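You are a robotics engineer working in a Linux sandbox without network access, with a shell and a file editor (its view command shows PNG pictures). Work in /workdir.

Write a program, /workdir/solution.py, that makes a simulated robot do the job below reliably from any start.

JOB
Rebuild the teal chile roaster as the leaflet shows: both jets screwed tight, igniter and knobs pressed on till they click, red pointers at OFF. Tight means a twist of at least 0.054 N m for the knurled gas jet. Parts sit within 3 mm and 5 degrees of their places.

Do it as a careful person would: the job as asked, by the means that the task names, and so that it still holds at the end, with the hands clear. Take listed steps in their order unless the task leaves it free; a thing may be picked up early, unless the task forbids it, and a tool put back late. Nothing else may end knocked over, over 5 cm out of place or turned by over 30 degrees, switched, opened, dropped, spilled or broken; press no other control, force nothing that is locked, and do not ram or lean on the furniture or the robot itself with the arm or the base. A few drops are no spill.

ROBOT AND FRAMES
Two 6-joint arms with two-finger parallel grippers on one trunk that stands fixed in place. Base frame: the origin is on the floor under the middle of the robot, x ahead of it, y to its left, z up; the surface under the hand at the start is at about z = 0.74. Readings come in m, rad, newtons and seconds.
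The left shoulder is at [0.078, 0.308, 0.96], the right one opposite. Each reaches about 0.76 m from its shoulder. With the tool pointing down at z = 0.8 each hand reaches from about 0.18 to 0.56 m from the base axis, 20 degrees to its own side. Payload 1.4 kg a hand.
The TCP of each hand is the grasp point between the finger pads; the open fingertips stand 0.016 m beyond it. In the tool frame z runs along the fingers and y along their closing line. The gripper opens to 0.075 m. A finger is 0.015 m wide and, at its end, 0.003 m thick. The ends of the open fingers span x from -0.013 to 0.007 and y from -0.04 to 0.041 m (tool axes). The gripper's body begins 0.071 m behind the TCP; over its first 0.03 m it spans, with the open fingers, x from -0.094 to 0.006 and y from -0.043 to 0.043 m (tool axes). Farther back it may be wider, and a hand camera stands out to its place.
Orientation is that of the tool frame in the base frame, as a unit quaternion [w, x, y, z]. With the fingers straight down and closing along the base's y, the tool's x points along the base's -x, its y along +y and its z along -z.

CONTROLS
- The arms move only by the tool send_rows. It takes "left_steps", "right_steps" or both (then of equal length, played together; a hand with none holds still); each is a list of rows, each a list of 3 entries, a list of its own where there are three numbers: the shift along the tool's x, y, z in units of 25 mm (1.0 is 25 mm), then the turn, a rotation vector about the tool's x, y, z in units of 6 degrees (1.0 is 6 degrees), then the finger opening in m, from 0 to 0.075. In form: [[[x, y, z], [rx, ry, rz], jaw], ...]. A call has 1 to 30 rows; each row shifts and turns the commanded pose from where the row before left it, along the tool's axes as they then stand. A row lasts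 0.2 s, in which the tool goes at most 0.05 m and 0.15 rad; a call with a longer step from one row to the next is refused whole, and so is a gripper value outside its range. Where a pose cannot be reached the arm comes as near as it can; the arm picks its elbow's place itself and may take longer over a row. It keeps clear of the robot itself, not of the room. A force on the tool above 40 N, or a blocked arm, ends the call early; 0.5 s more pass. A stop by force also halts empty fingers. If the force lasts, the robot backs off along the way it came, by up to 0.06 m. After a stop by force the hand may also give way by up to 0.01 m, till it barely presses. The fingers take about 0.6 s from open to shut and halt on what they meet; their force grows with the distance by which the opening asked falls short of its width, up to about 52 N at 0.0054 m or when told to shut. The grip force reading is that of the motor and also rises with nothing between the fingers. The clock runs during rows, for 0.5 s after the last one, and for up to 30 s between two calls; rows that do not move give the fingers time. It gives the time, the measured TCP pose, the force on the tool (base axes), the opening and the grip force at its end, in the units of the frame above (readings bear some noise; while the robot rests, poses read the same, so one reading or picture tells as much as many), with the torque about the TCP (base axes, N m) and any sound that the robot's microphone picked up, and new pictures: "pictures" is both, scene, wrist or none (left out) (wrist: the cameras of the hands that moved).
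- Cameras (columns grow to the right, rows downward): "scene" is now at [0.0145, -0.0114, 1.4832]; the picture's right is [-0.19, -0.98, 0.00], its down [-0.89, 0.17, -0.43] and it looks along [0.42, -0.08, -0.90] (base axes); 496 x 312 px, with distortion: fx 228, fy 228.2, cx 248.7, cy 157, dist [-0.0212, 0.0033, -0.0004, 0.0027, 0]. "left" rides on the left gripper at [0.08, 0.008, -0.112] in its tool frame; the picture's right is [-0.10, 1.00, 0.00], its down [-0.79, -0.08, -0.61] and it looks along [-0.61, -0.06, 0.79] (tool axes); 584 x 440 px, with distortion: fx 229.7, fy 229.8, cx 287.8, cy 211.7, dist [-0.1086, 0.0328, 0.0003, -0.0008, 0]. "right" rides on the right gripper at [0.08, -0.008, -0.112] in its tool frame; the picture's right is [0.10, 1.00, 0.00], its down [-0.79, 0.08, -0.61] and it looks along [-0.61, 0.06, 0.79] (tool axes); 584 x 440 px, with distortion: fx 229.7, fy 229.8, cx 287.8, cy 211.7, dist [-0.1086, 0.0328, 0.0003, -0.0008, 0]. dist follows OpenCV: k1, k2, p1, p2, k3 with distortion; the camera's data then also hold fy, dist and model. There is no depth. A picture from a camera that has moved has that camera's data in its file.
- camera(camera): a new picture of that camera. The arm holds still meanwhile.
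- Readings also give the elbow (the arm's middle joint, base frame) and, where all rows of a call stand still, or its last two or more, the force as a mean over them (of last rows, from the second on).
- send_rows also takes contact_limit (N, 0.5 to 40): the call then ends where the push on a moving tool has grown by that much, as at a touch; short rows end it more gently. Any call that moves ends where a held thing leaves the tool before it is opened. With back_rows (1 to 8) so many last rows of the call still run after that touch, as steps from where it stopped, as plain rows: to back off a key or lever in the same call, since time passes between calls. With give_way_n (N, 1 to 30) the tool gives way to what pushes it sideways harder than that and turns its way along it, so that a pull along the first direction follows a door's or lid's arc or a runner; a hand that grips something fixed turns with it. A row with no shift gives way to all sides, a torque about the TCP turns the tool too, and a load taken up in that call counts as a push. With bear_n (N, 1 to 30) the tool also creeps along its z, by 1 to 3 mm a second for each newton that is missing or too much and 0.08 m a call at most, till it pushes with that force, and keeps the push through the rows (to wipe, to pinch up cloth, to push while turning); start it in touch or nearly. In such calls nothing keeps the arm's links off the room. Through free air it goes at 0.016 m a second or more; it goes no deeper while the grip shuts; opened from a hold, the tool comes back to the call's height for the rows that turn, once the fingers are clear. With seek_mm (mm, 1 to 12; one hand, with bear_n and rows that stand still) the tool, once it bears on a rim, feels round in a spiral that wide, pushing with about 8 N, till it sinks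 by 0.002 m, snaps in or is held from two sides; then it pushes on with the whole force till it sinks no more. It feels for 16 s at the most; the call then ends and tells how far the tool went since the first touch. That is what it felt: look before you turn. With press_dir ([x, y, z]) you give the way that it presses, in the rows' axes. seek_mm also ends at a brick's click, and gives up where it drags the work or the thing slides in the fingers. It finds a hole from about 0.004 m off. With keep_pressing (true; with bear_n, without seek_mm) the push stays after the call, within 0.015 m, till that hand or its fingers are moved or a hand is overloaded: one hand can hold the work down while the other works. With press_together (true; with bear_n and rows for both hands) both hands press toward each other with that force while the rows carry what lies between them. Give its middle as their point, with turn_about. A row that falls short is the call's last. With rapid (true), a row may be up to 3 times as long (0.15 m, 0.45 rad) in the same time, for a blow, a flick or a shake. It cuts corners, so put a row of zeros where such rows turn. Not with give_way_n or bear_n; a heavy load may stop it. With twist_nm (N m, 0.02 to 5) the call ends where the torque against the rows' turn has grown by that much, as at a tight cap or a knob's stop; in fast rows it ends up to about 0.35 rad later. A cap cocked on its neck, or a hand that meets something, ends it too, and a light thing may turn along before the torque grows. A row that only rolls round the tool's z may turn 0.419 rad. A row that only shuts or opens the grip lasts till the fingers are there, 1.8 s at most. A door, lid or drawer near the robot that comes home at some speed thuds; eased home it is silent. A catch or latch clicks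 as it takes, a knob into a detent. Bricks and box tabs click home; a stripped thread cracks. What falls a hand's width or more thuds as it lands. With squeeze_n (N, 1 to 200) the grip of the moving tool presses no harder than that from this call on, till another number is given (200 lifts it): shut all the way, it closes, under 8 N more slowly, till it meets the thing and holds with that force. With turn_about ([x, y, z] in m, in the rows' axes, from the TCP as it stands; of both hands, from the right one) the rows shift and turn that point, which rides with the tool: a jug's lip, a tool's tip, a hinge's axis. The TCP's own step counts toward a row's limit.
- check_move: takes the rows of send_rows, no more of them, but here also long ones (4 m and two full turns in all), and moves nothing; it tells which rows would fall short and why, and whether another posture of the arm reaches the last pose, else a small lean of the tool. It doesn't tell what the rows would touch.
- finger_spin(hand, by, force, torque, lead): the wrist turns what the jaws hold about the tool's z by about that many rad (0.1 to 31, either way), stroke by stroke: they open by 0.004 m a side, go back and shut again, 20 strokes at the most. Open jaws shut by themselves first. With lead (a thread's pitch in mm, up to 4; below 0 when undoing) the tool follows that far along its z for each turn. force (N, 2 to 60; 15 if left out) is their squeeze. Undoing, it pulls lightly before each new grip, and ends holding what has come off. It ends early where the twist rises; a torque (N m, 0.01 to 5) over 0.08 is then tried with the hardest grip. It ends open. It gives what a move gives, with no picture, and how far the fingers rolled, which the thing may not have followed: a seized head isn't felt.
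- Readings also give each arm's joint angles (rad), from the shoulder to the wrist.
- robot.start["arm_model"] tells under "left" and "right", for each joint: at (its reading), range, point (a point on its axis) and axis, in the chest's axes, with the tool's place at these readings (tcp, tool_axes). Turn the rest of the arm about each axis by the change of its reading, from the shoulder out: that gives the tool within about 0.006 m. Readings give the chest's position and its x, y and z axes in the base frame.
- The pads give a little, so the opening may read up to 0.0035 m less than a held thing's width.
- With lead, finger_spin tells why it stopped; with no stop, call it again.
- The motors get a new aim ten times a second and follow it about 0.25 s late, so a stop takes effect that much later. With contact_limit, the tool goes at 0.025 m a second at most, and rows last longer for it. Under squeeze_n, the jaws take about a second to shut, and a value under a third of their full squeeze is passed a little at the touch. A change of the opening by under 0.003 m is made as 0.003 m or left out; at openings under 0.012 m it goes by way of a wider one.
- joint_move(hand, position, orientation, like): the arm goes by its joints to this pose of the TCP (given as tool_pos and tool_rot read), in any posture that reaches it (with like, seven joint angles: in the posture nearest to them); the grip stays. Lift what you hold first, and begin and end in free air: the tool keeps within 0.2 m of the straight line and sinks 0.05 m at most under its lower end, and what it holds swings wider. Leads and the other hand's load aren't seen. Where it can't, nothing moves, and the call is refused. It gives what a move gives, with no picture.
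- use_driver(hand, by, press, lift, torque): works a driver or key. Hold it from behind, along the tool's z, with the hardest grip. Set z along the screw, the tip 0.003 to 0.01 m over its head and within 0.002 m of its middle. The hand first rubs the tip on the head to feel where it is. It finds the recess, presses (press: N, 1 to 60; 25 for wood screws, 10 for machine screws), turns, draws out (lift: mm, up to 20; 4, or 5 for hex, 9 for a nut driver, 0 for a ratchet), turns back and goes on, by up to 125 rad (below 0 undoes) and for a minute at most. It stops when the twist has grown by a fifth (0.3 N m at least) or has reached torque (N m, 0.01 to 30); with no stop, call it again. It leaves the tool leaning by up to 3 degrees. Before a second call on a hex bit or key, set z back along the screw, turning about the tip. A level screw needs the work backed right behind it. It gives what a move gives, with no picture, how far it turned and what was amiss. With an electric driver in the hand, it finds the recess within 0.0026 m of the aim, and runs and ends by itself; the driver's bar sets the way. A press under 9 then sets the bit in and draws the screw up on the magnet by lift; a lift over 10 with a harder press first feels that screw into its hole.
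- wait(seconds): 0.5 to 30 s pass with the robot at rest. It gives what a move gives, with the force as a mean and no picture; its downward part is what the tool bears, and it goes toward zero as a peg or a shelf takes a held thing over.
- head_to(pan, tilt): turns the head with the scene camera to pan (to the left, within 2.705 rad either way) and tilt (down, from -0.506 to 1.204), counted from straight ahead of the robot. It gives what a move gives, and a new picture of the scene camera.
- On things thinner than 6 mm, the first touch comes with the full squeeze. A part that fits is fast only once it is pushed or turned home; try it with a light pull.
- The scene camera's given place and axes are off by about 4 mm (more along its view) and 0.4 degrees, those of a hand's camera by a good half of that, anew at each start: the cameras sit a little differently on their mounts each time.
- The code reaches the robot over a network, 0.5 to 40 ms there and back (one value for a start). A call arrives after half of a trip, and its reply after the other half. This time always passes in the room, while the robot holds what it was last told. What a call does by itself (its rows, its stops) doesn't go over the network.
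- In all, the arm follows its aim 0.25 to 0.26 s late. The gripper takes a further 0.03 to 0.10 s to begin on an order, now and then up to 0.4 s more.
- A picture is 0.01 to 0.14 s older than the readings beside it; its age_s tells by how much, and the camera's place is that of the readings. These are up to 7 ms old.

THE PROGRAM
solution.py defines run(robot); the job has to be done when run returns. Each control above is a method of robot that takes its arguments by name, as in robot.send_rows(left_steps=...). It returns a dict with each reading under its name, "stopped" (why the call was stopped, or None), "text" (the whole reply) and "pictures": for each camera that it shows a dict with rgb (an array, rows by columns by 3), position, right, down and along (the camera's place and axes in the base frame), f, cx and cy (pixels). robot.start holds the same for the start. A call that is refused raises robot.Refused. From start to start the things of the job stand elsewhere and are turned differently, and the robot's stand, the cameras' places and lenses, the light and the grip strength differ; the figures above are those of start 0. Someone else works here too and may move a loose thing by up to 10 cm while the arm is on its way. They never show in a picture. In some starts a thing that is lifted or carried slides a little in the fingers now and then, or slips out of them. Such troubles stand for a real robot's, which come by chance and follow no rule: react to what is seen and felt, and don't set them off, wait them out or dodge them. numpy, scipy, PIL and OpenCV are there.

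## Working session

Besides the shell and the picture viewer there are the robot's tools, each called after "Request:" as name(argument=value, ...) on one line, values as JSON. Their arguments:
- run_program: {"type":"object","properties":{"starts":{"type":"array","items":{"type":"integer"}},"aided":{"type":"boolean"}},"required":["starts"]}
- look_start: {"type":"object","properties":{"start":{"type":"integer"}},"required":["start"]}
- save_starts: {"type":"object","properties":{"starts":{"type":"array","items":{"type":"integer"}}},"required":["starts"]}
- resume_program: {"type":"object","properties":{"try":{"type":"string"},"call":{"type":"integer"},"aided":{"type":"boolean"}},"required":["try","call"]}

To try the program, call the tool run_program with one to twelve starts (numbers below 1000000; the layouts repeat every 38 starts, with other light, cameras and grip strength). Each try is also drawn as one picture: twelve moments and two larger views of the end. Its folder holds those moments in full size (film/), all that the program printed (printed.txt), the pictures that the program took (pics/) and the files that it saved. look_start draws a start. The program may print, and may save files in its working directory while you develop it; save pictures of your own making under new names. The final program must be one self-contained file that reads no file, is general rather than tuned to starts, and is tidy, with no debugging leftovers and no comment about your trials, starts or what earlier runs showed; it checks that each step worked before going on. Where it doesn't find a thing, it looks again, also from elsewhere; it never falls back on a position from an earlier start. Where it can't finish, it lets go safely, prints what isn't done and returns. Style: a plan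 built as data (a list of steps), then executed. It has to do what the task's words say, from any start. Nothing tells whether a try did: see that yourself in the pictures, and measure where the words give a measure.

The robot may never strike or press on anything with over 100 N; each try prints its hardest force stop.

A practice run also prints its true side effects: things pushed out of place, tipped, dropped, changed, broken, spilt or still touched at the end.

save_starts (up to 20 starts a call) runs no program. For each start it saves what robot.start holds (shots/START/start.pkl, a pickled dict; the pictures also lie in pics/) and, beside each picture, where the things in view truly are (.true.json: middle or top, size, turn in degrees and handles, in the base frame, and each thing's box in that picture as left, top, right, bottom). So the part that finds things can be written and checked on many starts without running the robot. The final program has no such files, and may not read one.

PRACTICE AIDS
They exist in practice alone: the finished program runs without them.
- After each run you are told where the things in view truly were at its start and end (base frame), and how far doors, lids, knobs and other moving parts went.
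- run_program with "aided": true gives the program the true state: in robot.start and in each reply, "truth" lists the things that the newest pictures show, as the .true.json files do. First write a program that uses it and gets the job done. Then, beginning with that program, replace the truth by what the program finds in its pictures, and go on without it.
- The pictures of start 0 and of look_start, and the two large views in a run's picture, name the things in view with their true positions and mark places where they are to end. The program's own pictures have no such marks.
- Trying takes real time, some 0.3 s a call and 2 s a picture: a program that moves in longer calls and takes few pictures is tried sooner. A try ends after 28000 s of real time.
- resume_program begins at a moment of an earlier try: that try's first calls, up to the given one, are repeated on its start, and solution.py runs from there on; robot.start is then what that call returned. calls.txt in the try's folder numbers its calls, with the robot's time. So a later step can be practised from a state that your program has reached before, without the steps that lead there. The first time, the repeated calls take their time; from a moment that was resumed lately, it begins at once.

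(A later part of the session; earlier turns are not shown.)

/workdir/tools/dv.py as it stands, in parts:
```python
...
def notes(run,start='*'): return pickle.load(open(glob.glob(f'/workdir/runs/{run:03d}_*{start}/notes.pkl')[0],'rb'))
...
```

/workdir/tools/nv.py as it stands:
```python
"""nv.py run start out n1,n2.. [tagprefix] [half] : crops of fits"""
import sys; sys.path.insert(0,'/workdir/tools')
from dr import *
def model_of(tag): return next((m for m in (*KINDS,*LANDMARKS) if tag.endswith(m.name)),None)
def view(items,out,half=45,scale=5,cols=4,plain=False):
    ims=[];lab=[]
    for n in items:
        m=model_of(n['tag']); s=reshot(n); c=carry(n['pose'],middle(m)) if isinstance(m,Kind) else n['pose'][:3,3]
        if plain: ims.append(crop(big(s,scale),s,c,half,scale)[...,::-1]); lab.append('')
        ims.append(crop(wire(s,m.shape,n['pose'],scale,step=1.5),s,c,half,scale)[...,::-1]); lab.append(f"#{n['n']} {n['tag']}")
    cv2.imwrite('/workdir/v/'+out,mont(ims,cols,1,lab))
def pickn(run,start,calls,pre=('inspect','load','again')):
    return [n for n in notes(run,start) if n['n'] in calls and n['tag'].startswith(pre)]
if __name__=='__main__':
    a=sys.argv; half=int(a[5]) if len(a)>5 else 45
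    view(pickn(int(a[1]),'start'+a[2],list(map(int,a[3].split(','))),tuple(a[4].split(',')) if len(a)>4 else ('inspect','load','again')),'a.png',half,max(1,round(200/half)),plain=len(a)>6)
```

View /workdir/v/a.png

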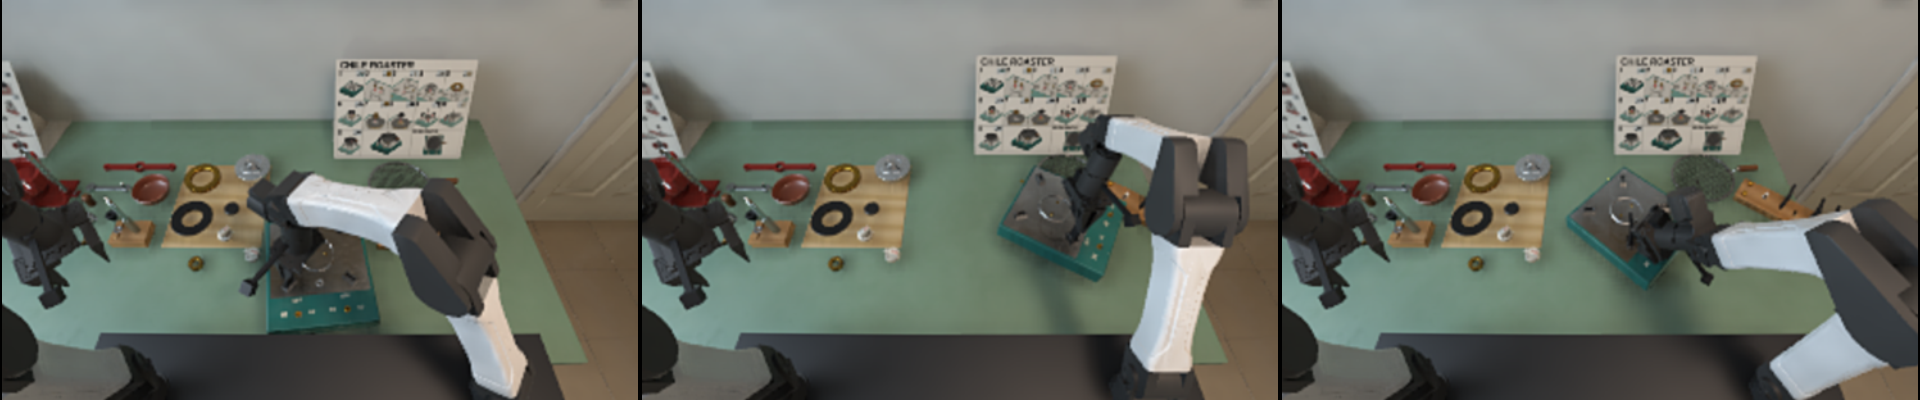

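```bash
cd /workdir; python tools/lg.py 53 24 1 267 292 | grep -v "again \(large\|small\|gas\|burner\|ign\)" | cut -c1-200 | head -24; python tools/lg.py 53 8 1 393 430 | grep -v "again \(large\|small\|gas\|burner\|ign\)"| cut -c1-200 | head -20;  python tools/lg.py 53 9 1 657 730 | grep -v "again \(large\|small\|gas\|burner\|ign\)"| cut -c1-200 | head -40
```

```text
##### 053_start24
#267 inspect pan support s0.63 n86 | err [-0.2 -2.6 -0.8] rel [ 2.1 -1.8 -0.8] true [ 56.6 -57.4 0.5] tilt 0 dyaw -0.9
#267 confirm [ 0.1 -1.7 -1.2] 0.92 -0.43
#267 verdict True True [-1.7 0.9 -0.5] 0
#267 ===== seat_part put in the front left pan support real 911 cpu 30
#267 route 1.87 right (444.9 -503.7 746.0 | yaw -1.0 tilt 0.0) (445.3 -503.7 786.5 | yaw -1.0 tilt 5.0)
#270 again pan support s0.93 n170 | err [-0.6 -3.6 0.5] tilt 0 dyaw 1.2
#275 gripped 7.60 7.60 (0.7 0.2 -0.6 | 0.0 -0.2 0.2)
#277 ** send_rows heard: thud
#277 INJECTED pan support (443.8 -502.9 810.1 | yaw 14.5 tilt 4.6) -> [ 441.3 -272.4 940.1]
#279 TROUBLE the right arm stopped: the held thing left the tool (injected)
#285 missing pan support truly [ 447. -281. 771.] 175.0 78
#285 missing pan support truly [ 497. -303. 766.] 148.0 90
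#285 missing small flame ring truly [342. 259. 747.] -54.0 0
#285 again roasting screen s0.97 n380 | err [ 2.4 -4.1 -0.7] tilt 0 dyaw -1.3
#285 route 1203.12 right (459.6 -329.3 765.6 | yaw -32.3 tilt 90.0) (477.3 -301.4 780.8 | yaw 57.7 tilt 30.0)
#285 TROUBLE the pan support lies where no hand can take it
#290 missing pan support truly [ 447. -281. 771.] 175.0 78
#290 missing pan support truly [ 497. -303. 766.] 148.0 90
#290 missing small flame ring truly [342. 259. 747.] -54.0 0
#290 again roasting screen s0.95 n476 | err [ 2.1 -4.8 -0.8] tilt 0 dyaw -1.1
#290 route 1203.12 right (460.3 -329.5 765.6 | yaw -33.3 tilt 90.0) (478.5 -301.9 780.8 | yaw 56.7 tilt 30.0)
#290 TROUBLE the pan support lies where no hand can take it
##### 053_start8
#393 ===== seat_part put in the front left pan support real 1465 cpu 33
#393 route 28.35 right (430.1 -5.1 808.3 | yaw 142.1 tilt 0.3) (426.4 -2.0 848.6 | yaw 140.5 tilt 15.2)
#396 again pan support s0.57 n171 | err [-22.1 17.6 26.4] rel [-17.4 20. 26.4] true [ 74.1 -73.2 -22.5] tilt 61 dyaw -4.6
#403 gripped 7.70 7.60 (0.7 0.8 1.9 | 0.1 -0.2 -0.2)
#405 ** send_rows stopped in row 24 (right hand): the held thing left the tool; the commanded pose is now the measured one
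#405 TROUBLE the right arm stopped: stopped in row 24 (right hand): the held thing left the tool; the commanded pose is now the measured one
#412 missing pan support truly [288. 55. 814.] -176.0 58
#412 route 26.94 right (494.1 -360.1 746.0 | yaw 0.4 tilt 0.0) (494.5 -360.1 786.5 | yaw 0.4 tilt 5.0)
#416 again pan support s1.00 n136 | err [-1.6 -4. 0.5] tilt 0 dyaw 0.4
#419 gripped 7.40 7.60 (0.3 0.5 1.4 | -0.3 -0.0 -0.1)
#424 ** check_move every row is in reach
#428 load pan support s0.30 n48 (-23.7 0.0 -8.2 | 0.0 -43.4 -0.0) | err [-18.7 12.9 39.1] rel [-14.4 15.4 39.1] true [-50.7 50.9 0.5] tilt 27 dyaw 1.2
##### 053_start9
#657 ===== seat_part lay the screen on the supports real 2511 cpu 54
#657 route 57.28 right (607.7 -274.5 740.0 | yaw -89.8 tilt 0.0) (613.1 -415.8 776.8 | yaw 0.2 tilt 40.0)
#660 again roasting screen s0.30 n503 | err [ -6.8 -40.9 2.1] tilt 0 dyaw 5.7
#660 TROUBLE the roasting screen is not where it was
#665 missing roasting screen truly [ 609. -254. 758.] -93.0 0
#665 missing pan support truly [336. -18. 837.] -60.0 81
#665 missing pan support truly [ 464. -363. 761.] -176.0 70
#665 again pan support s0.54 n118 | err [-21.3 -5.1 23.9] tilt 70 dyaw -0.7
#665 route 66.50 right (611.4 -218.7 740.0 | yaw -92.4 tilt 0.0) (612.0 -360.1 775.8 | yaw -2.4 tilt 30.0)
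#668 again roasting screen s0.75 n579 | err [ 1.7 -1.3 -0.1] tilt 0 dyaw -1.0
#668 handle 0.90 (-0.8 -1.2 0.5 | 0.2 -0.0 1.8)
#674 gripped 61.20 61.40 (0.8 0.9 1.6 | -0.3 -0.1 0.0)
#675 station 56.01 False (321.1 1.0 870.5 | yaw -93.4 tilt 0.0)
#676 INJECTED roasting screen (607.5 -358.6 791.4 | yaw -2.5 tilt 29.6) -> [ 421.7 -162.1 999.5]
#678 TROUBLE the right arm stopped: the held thing left the tool (injected)
#684 missing roasting screen truly [ 620. -134. 747.] -155.0 172
#684 missing pan support truly [336. -18. 837.] -60.0 81
#684 missing pan support truly [ 464. -363. 761.] -176.0 70
#688 missing roasting screen truly [ 620. -134. 747.] -155.0 172
#688 missing pan support truly [336. -18. 837.] -60.0 81
#688 missing pan support truly [ 464. -363. 761.] -176.0 70
#691 missing roasting screen truly [ 620. -134. 747.] -155.0 172
#691 again pan support s0.66 n33 | err [ 12. 1.3 -38.7] rel [-15. -3. -38.7] true [-13. 18.7 -1.5] tilt 81 dyaw 88.4
#695 missing roasting screen truly [ 620. -134. 747.] -155.0 172
#699 missing roasting screen truly [ 620. -134. 747.] -155.0 172
#703 missing roasting screen truly [ 620. -134. 747.] -155.0 172
#707 missing roasting screen truly [ 620. -134. 747.] -155.0 172
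#710 missing roasting screen truly [ 620. -134. 747.] -155.0 172
#714 missing roasting screen truly [ 620. -134. 747.] -155.0 172
#714 route 74.63 right (652.9 -118.7 754.3 | yaw -145.1 tilt 8.8) (545.9 -199.6 812.1 | yaw -79.1 tilt 40.4)
#717 again roasting screen s0.60 n510 | err [ 1.8 7.7 28. ] tilt 172 dyaw -13.6
#717 handle 0.11 (-1.9 -0.5 -0.3 | -0.0 0.2 4.6)
#717 TROUBLE the screen's handle can't be made out
#719 route 85.45 right (654.8 -120.8 753.0 | yaw -168.6 tilt 8.0) (521.0 -142.2 808.0 | yaw 118.1 tilt 47.2)
#723 sight roaster s0.36 n286 (-4.1 2.2 -3.2 | -2.7 0.6 -0.8) 19.34 | err (-3.3 -0.8 0.0 | 0.0 0.0 0.6)
#723 again roasting screen s0.58 n554 | err [-0.1 7.5 30.2] tilt 172 dyaw -11.6
#723 handle 0.05 (2.2 -0.2 -0.5 | 0.0 -0.1 0.4)
#723 TROUBLE the screen's handle can't be made out
#725 route 137.32 right (652.2 -120.0 754.8 | yaw -166.6 tilt 9.0) (520.3 -145.8 812.5 | yaw 122.6 tilt 47.5)
```

```bash
cd /workdir/tools; python - <<'E'
from nv import *
items=[n for n in notes(53,'start24') if n['n'] in(285,) and 'support' in n['tag']][:2]
items+=[n for n in notes(53,'start8') if n['n'] in(159,173,244,246,247,248,427,428) and n['tag'].startswith('load')][:4]
items+=[n for n in notes(53,'start9') if n['n'] in range(680,730) and 'screen' in n['tag']][-2:]
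print([(n['n'],n['tag']) for n in items])
view(items,'a.png',110,2,cols=4)
E
```

```text
[(285, 'stock pan support'), (285, 'stock pan support'), (173, 'load pan support'), (248, 'load pan support'), (428, 'load pan support'), (723, 'again roasting screen'), (728, 'again roasting screen')]
```

View /workdir/v/a.png

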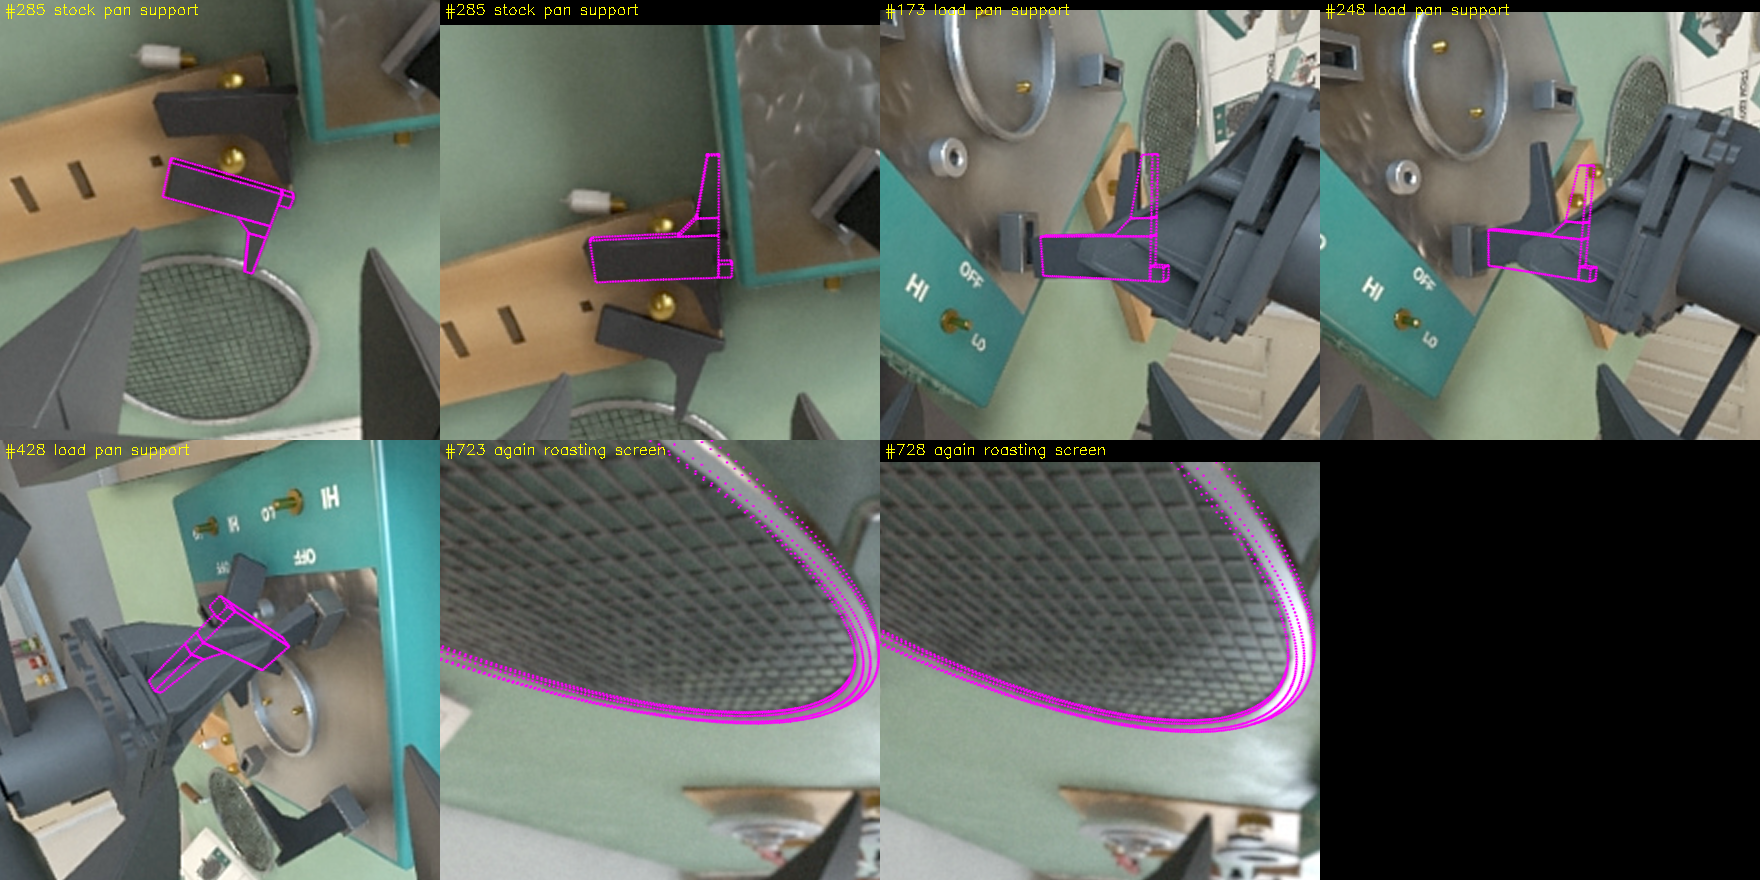

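```bash
cd /workdir; for s in "11 274 310" "5 108 140" "5 218 250"; do set -- $s; python tools/lg.py 53 $1 1 $2 $3 | grep  "jet\|gripped\|route\|TROU" | cut -c1-210 | head -12; done; python tools/lg.py 53 33 1 227 260 | grep  "small flame ring" | cut -c1-200 | head -8;  python tools/lg.py 53 1 1 291 380 | grep  "small flame ring" | cut -c1-200 | head -12
```

```text
#274 TROUBLE the right arm stopped: the held thing left the tool (injected)
#280 missing gas jet truly [352. -31. 810.] -52.0 46
#289 study gas jet (350.2 -30.8 799.2 | yaw -0.2 tilt 0.0) 1.14 | err [-1.9 0.2 -2.8] rel [ 1.9 -0.3 -2.8] true [ 0.5 -16.5 2. ] tilt 46
#289 route 0.01 left (350.2 -30.8 799.2 | yaw -0.2 tilt 0.0) (351.2 -29.7 818.7 | yaw -36.8 tilt 0.0)
#293 again gas jet s0.94 n53 | err [-2.8 0.1 -1.5] rel [ 1.2 -0.8 -1.5] true [ 0.5 -16.5 2. ] tilt 46
#298 gripped 13.10 13.70 (0.9 -1.5 1.6 | -0.4 -0.3 -0.2)
#302 load gas jet s0.68 n28 (-1.2 -0.1 -0.2 | 0.0 -0.3 -0.0) | err [-3.4 1.1 -2.2] rel [ 0.4 0. -2.2] true [ -1.1 -22.6 21. ] tilt 40
#108 TROUBLE the right arm stopped: the held thing left the tool (injected)
#115 missing gas jet truly [381. -2. 807.] 166.0 142
#125 study gas jet (377.6 -2.0 799.4 | yaw 0.1 tilt 0.0) 1.01 | err [-3.5 -0.1 0.4] rel [-0.6 -0.1 0.4] true [19.1 4.6 -1. ] tilt 142
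#125 route 0.00 left (377.6 -2.0 799.4 | yaw 0.1 tilt 0.0) (378.6 -1.0 818.9 | yaw 150.5 tilt 0.0)
#129 again gas jet s0.72 n57 | err [-2.2 -1.7 0.2] rel [ 0.8 -1.4 0.2] true [19.1 4.6 -1. ] tilt 142
#135 gripped 13.60 13.70 (-0.5 0.3 -0.4 | 0.0 0.1 -0.1)
#139 load gas jet s0.65 n33 (0.7 -0.4 0.1 | -0.0 -0.1 0.1) | err [-3. -0.1 0.3] rel [-0.3 -0.1 0.3] true [-1.5 21.8 19. ] tilt 144
#218 inspect gas jet s0.65 n57 | err [-3.3 -0.5 1.8] rel [-0.6 -0.9 1.8] true [11.8 30. -1. ] tilt 142
#218 TROUBLE the gas jet does not sit right
#220 route 5.66 right (517.2 -189.8 762.0 | yaw -1.7 tilt 0.0) (515.4 -190.2 782.6 | yaw 13.3 tilt 15.0)
#224 again gas jet s0.18 n61 | err [27.7 -1.2 0. ] tilt 0
#224 TROUBLE the gas jet is not where it was
#229 missing gas jet truly [ 489. -189. 770.] -88.0 0
#239 study gas jet (486.4 -190.2 761.8 | yaw -0.1 tilt 0.0) 1.17 | err [-2.7 -1.2 -0.2] tilt 0
#239 route 3.75 right (486.4 -190.2 761.8 | yaw -0.1 tilt 0.0) (486.4 -189.5 782.2 | yaw -90.0 tilt 10.0)
#242 again gas jet s0.76 n54 | err [-2.5 -0.4 -0.2] tilt 0
#246 gripped 14.10 13.70 (-0.4 0.5 0.8 | -0.1 -0.1 0.3)
#250 load gas jet s0.75 n44 (1.2 -0.5 0.3 | 0.1 0.3 -0.0) | err [-4.9 -1.3 0.3] rel [-2.2 -1.7 0.3] true [-0.6 22.9 19. ] tilt 0
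#233 missing small flame ring truly [365. 75. 818.] 136.0 90
#236 missing small flame ring truly [365. 75. 818.] 136.0 90
#239 missing small flame ring truly [365. 75. 818.] 136.0 90
#242 missing small flame ring truly [365. 75. 818.] 136.0 90
#245 missing small flame ring truly [365. 75. 818.] 136.0 90
#249 missing small flame ring truly [365. 75. 818.] 136.0 90
#252 missing small flame ring truly [365. 75. 818.] 136.0 90
#256 missing small flame ring truly [365. 75. 818.] 136.0 90
#297 missing small flame ring truly [489. 56. 757.] 73.0 136
#300 missing small flame ring truly [489. 56. 757.] 73.0 136
#303 missing small flame ring truly [489. 56. 757.] 73.0 136
#306 missing small flame ring truly [489. 56. 757.] 73.0 136
#310 missing small flame ring truly [489. 56. 757.] 73.0 136
#314 missing small flame ring truly [489. 56. 757.] 73.0 136
#317 missing small flame ring truly [489. 56. 757.] 73.0 136
#320 again small flame ring s0.43 n13 | err [-5.2 11.1 -9.3] tilt 136
#320 TROUBLE the small flame ring is not where it was
#325 missing small flame ring truly [489. 56. 757.] 73.0 136
#328 missing small flame ring truly [489. 56. 757.] 73.0 136
#331 missing small flame ring truly [489. 56. 757.] 73.0 136
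```

```bash
cd /workdir/tools; python - <<'E'
from nv import *
items=[n for n in notes(53,'start11') if 274<n['n']<320 and n['tag'].startswith(('study','load gas'))][:4]
items+=[n for n in notes(53,'start5') if 108<n['n']<150 and n['tag'].startswith(('study','load gas'))][:4]
print([(n['n'],n['tag']) for n in items])
view(items,'a.png',28,7,cols=4,plain=True)
E
```

```text
[(289, 'study gas jet'), (289, 'study gas jet'), (289, 'study gas jet'), (302, 'load gas jet'), (125, 'study gas jet'), (125, 'study gas jet'), (125, 'study gas jet'), (139, 'load gas jet')]
```

View /workdir/v/a.png

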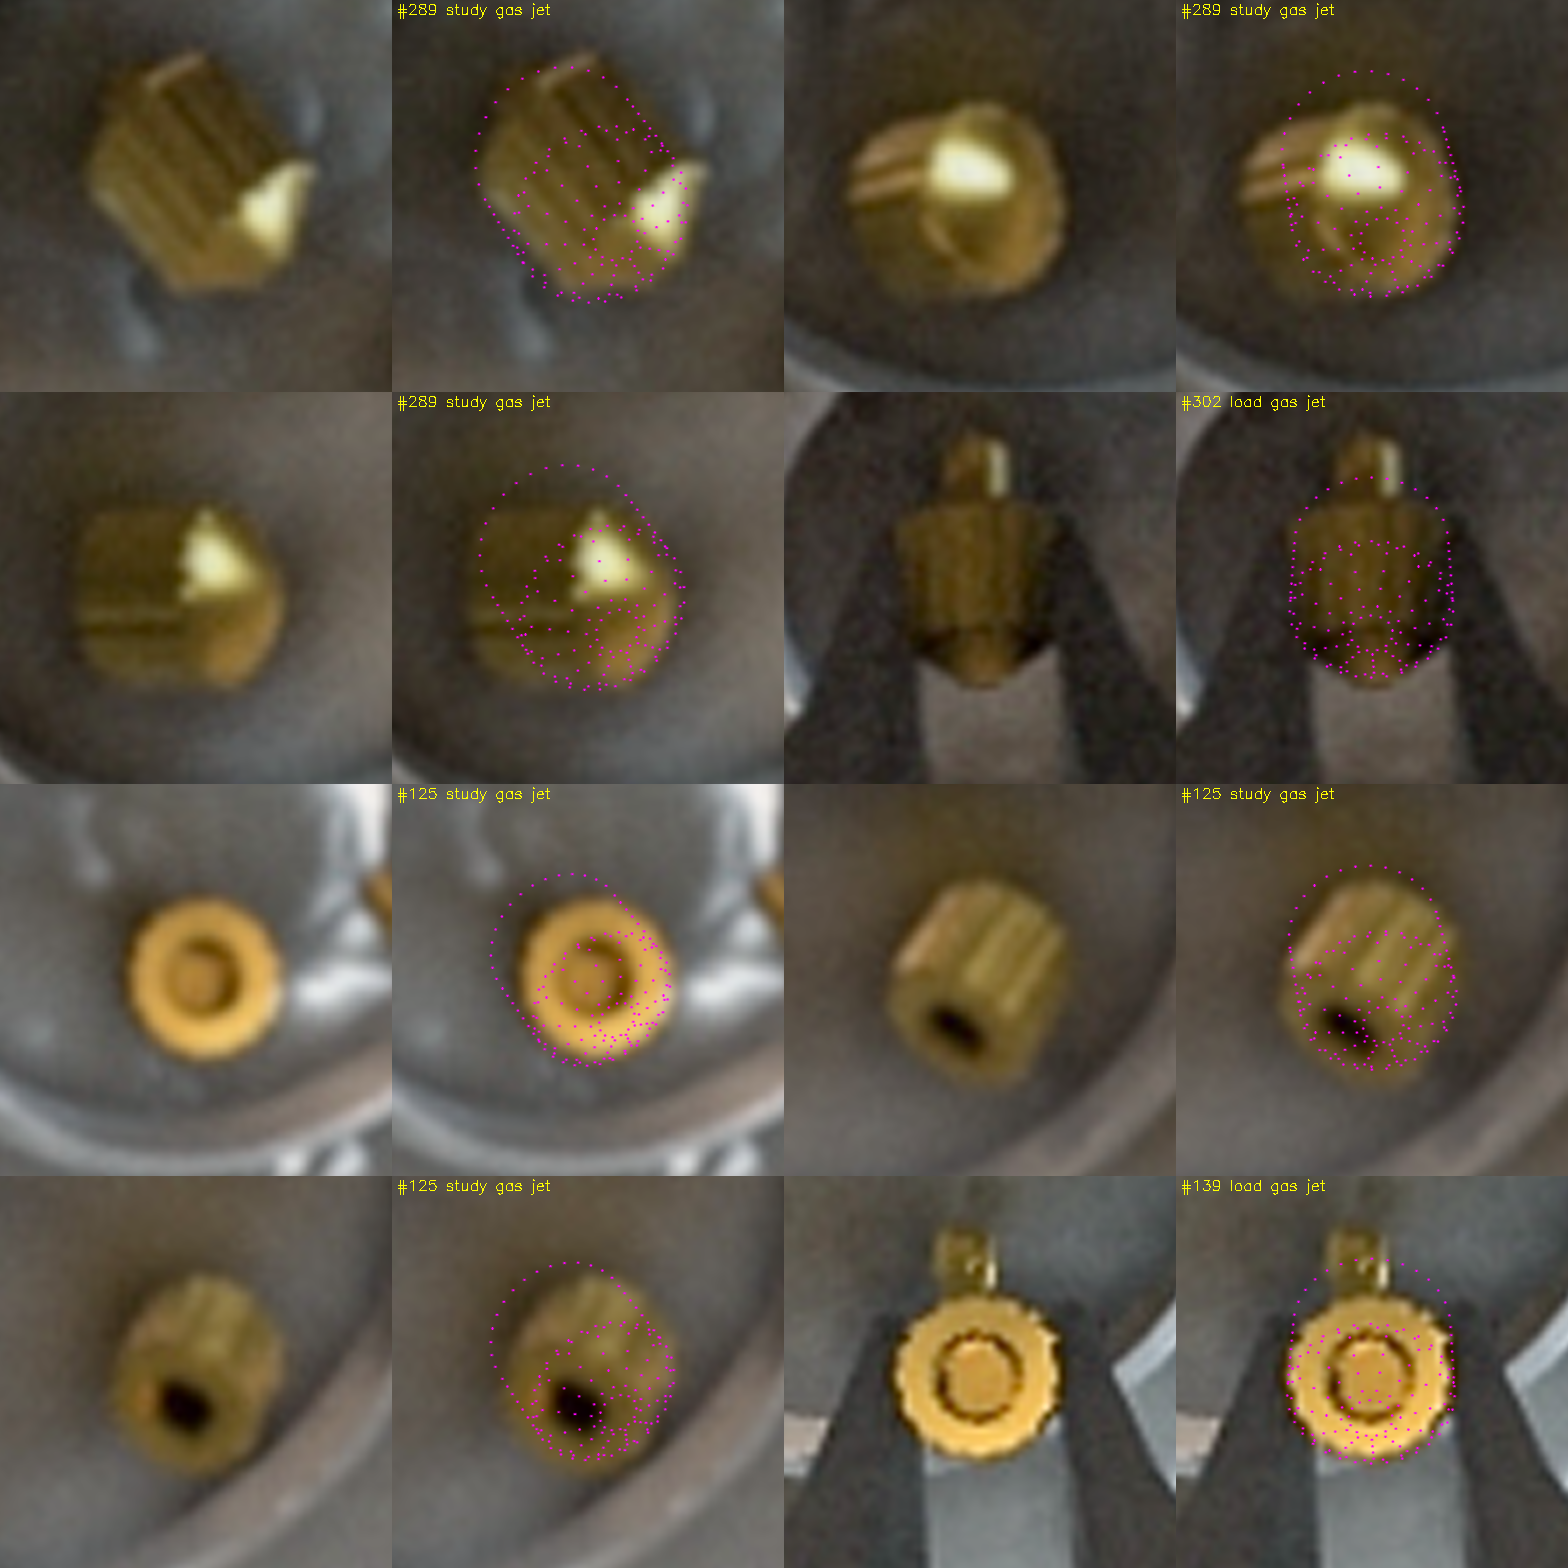

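```bash
cd /workdir; sed -n 1,125p src/40_vision.py; grep -n "def pivoted" -A6 src/*.py; grep -n "def grid" -A8 src/*.py; grep -n "def best_apart" -A14 src/*.py; cat tools/t_study6.py | head -40; cat tools/t_load.py
```

```text
# ------------------------------------------------------------------ vision

# Colours of solids. Where two meet, the edge is told by the first of them.
RED, BRASS, WHITE, BLACK, METAL, TEAL, WOOD, FINGER, NOTHING = range(9)
TABLE_GREEN = np.array([106, 128, 110], np.float32)


def ramp(x, low, high):
    return np.clip((x - low) / (high - low), 0, 1)


def camera_pose(picture):
    T = frame(1000 * np.array(picture["position"]))
    axes = np.transpose([picture["right"], picture["down"], picture["along"]])
    T[:3, :3] = Rotation.from_matrix(axes).as_matrix()
    return T


class Shot:
    """A picture, its camera's pose, and the known bodies that may hide things in it."""

    def __init__(self, picture, pose, bodies=()):
        self.rgb, self.pose, self.bodies = picture["rgb"], pose, list(bodies)
        self.focal = np.array([picture["f"], picture.get("fy", picture["f"])])
        self.centre = np.array([picture["cx"], picture["cy"]])
        self.dist = np.array(picture.get("dist", np.zeros(5)), float)
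        self.bands, self.likeness = colour_maps(self.rgb)
        self.landmarks = []    # those that were made out in it

    @property
    def eye(self):
        return self.pose[:3, 3]

    def project(self, points):
        Y = (np.asarray(points, float) - self.eye) @ self.pose[:3, :3]
        depth = np.maximum(Y[..., 2], 0.3 * norm(Y))
        x, y = Y[..., 0] / depth, Y[..., 1] / depth
        r2 = x * x + y * y
        k1, k2, p1, p2, k3 = self.dist
        gain = 1 + r2 * (k1 + r2 * (k2 + r2 * k3))
        u = x * gain + 2 * p1 * x * y + p2 * (r2 + 2 * x * x)
        v = y * gain + 2 * p2 * x * y + p1 * (r2 + 2 * y * y)
        return np.stack([u, v], -1) * self.focal + self.centre

    def rays(self, pixels):
        flat = ((np.asarray(pixels, float) - self.centre) / self.focal).reshape(-1, 1, 2)
        flat = cv2.undistortPoints(flat, np.eye(3), self.dist)[:, 0]
        rays = np.c_[flat, np.ones(len(flat))] @ self.pose[:3, :3].T
        return rays / norm(rays)[:, None]

    def inside(self, pixels, border=3):
        size = np.array(self.rgb.shape[1::-1])
        return ((pixels >= border) & (pixels < size - border)).all(-1)

    def sample(self, image, pixels):
        """Values of an image at a two-dimensional array of pixel positions."""
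        return np.concatenate([cv2.remap(image, np.float32(pixels[k:k + 30000]), None, cv2.INTER_LINEAR,
                                         borderMode=cv2.BORDER_REPLICATE)
                               for k in range(0, len(pixels), 30000)])

    def others(self, shape):
        return [body for body in self.bodies if body[0][0] is not shape[0]]

    def sees(self, points, shape, pose=None, slack=1.0):
        """Which points on a shape lie in the picture, unhidden. Given its pose, it hides some itself."""
        bodies = self.others(shape) + ([] if pose is None else [(shape, pose)])
        rays = points - self.eye
        depth, _ = cast(bodies, self.eye, rays / norm(rays)[:, None])
        return self.inside(self.project(points)) & (depth > norm(rays) - slack)

    @cached_property
    def unhidden(self):
        """An image that is 1 where the hand is out of the way."""
        pixels = np.mgrid[2:self.rgb.shape[1]:4, 2:self.rgb.shape[0]:4].T
        _, colour = cast(self.bodies[:1], self.eye, self.rays(pixels))
        free = cv2.erode(np.float32(colour != FINGER).reshape(pixels.shape[:2]), np.ones((3, 3)))
        return cv2.resize(free, self.rgb.shape[1::-1])

    def blank(self, bodies):
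        """Take the colours of known bodies out, so that nothing else is found in them."""
        for shape, pose in bodies:
            for solid in shape:
                rim = cv2.convexHull(np.int32(self.project(carry(pose, solid.points(10))).round()))
                cv2.fillConvexPoly(self.likeness[solid.colour], rim, 0)
                cv2.polylines(self.likeness[solid.colour], [rim], True, 0, 4)

    def likeness_at(self, colour, points):
        """How like a colour a two-dimensional array of points looks, and which are in view."""
        pixels = self.project(points)
        seen = self.sample(self.unhidden, pixels) * self.inside(pixels)
        return self.sample(self.likeness[colour], pixels) * seen, seen


def colour_maps(rgb):
    """For each colour, a band in which it stands out and each pixel's likeness to it."""
    rgb = cv2.GaussianBlur(rgb.astype(np.float32), (0, 0), 0.7)
    r, g, b = cv2.split(rgb)
    table = rgb[(g > 1.1 * r) & (g < 1.5 * r) & (g > 1.02 * b)]
    r, g, b = cv2.split(rgb * TABLE_GREEN / np.median([*table[::20], *[TABLE_GREEN] * 50], 0))
    level = (r + g + b) / 3 + 12
    red, yellow = (r - g) / level, (r + 0.5 * g - 1.5 * b) / (1.5 * level)
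    teal, light, pale = (g + b - 2 * r) / (2 * level), np.log(level / 127), np.log((b + 12) / 122)
    tint = np.hypot(2 * red, yellow)
    bands = {RED: red / 2, BRASS: yellow, WHITE: pale, BLACK: -light, METAL: -tint,
             TEAL: teal, WOOD: red}
    grey = ramp(red, -0.125, -0.07) * ramp(tint, 0.42, 0.28)
    likeness = {RED: ramp(red, 0.3, 0.6), BRASS: ramp(yellow, 0.52, 0.68),
                WHITE: grey * ramp(tint, 0.33, 0.22) * ramp(light, -0.5, -0.1),
                BLACK: grey * ramp(light, -0.3, -0.6),
                METAL: grey * ramp(light, -0.9, -0.5), TEAL: ramp(teal, 0.35, 0.55),
                WOOD: ramp(red, 0.03, 0.12)}
    return np.dstack([bands[colour] for colour in range(FINGER)]), likeness


def edge_normals(shot, edges):
    """Pixel positions of edge points, and unit vectors toward the edges' left."""
    pixels = shot.project(edges[:, :3])
    along = shot.project(edges[:, :3] + 0.1 * edges[:, 3:6]) - pixels
    along /= norm(along)[:, None] + 1e-12
    return pixels, np.c_[along[:, 1], -along[:, 0]]


def edge_profiles(shot, image, pixels, normals, reach):
    """The image across each edge point, in half pixels, smoothed along the edge."""
    steps = np.arange(-reach - 2, reach + 2.01, 0.5)
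src/51_hand.py:41:def pivoted(held, angle, axis=(0, 1, 0)):
src/51_hand.py-42-    """The pose of a part in the tool frame, after it has turned between the pads."""
src/51_hand.py-43-    return PADS @ frame(w=np.radians(angle) * np.array(axis)) @ inv(PADS) @ held
src/51_hand.py-44-
src/51_hand.py-45-
src/51_hand.py-46-def pinch(point, yaw, lean=0.0):
src/51_hand.py-47-    """The hand pose whose fingertips straddle an upright line and just reach down to a point."""
src/40_vision.py:184:def grid(centre, reach, step):
src/40_vision.py-185-    """Points at height zero, in rows along x and columns along y."""
src/40_vision.py-186-    xs, ys = (np.arange(-r, r + 1e-6, s) for r, s in np.broadcast(np.broadcast_to(reach, 2), step))
src/40_vision.py-187-    return np.dstack(np.meshgrid(centre[0] + xs, centre[1] + ys, 0.0, indexing="ij"))
src/40_vision.py-188-
src/40_vision.py-189-
src/40_vision.py-190-def best_apart(places, scores, apart, count):
src/40_vision.py-191-    """Indices of the best scores whose places lie apart from each other."""
src/40_vision.py-192-    scores, chosen = scores.copy(), []
src/40_vision.py:190:def best_apart(places, scores, apart, count):
src/40_vision.py-191-    """Indices of the best scores whose places lie apart from each other."""
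src/40_vision.py-192-    scores, chosen = scores.copy(), []
src/40_vision.py-193-    while len(chosen) < count and scores.max(initial=-np.inf) > -np.inf:
src/40_vision.py-194-        chosen.append(scores.argmax())
src/40_vision.py-195-        scores[norm(places - places[chosen[-1]]) < apart] = -np.inf
src/40_vision.py-196-    return chosen
src/40_vision.py-197-
src/40_vision.py-198-
from t_study2 import *
res=pickle.load(open('study_res.pkl','rb'))
ax=lambda o:np.degrees(np.arctan2(*o['pose'][1::-1,2]))
ims=[];lab=[]
for (name,ns),(_,n,k,t,options) in zip(cs,res):
    if (name,n) in (('052_start27',419),('050_start27',112)):
        kind,t,shots,places,fx=setup(ns)
        m=lambda o:o['like']+np.mean(o['edge'])
        ly=sorted(options[1:],key=m,reverse=True); opp=[o for o in ly if abs(wrap(ax(o)-ax(ly[0])))>120]
        for o in (ly[0],opp[0]):
            for s,e in zip(shots,o['edge']):
                im=wire(s,kind.shape,o['pose'],7,step=1); im=wire(s,STAND.shape,[b for b in fx if b[0] is STAND.shape][0][1],7,im=im,col=(0,255,255),step=1)
                ims.append(crop(im,s,carry(ns[0]['pose'],middle(kind)),45,7)[...,::-1]); lab.append(f"{name} {e:.2f}")
cv2.imwrite('/workdir/v/a.png',mont([cv2.resize(i,(300,300),interpolation=cv2.INTER_AREA) for i in ims],6,1,lab))
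"""in-hand fit bias: error (away from camera, left, up) of a refit from the logged pose"""
import sys; sys.path.insert(0,'/workdir/tools')
from tv import *
runs=eval(sys.argv[1]); names=sys.argv[2:]
rows={}
for r in runs:
  for f in sorted(glob.glob(f'/workdir/runs/{r:03d}_start*/notes.pkl')):
    cnt={}
    for n in pickle.load(open(f,'rb')):
        if not n['tag'].startswith('load'): continue
        m=model_of(n['tag'])
        if names and not any(x in m.name for x in names): continue
        cnt[m]=cnt.get(m,0)+1
        if cnt[m]>2: continue
        s=reshot(n); T=true_pose(n,m); hand=s.bodies[0][1]
        if norm((T-n['pose'])[:3,3])>9: continue
        held=inv(hand)@T; lever=np.eye(6); lever[:3,3:]=np.cross(np.eye(3),(held-PADS)[:3,3]).T; lever=np.kron(np.eye(2),hand[:3,:3])@lever
        doubt=lever@np.diag(np.r_[2,0.7,1.2,np.radians([1.5,3,2])]**2)@lever.T
        fit=fit_edges(s,m,T,doubt,(9,6,4,3,2,2))
        e=carry(fit.pose,middle(m))-carry(T,middle(m)); a=(T-s.pose)[:2,3]; a/=norm(a)
        e0=carry(n['pose'],middle(m))-carry(T,middle(m))
        rows.setdefault(m.name,[]).append([e[:2]@a,a[0]*e[1]-a[1]*e[0],e[2],fit.score,e0[:2]@a,a[0]*e0[1]-a[1]*e0[0],e0[2]])
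for k,v in rows.items():
    v=np.array(v); print(k.ljust(18),len(v),'new',np.median(v[:,:3],0),'+-',v[:,:3].std(0),'s%.2f'%np.median(v[:,3]),'logged',np.median(v[:,4:],0),'+-',v[:,4:].std(0))
```

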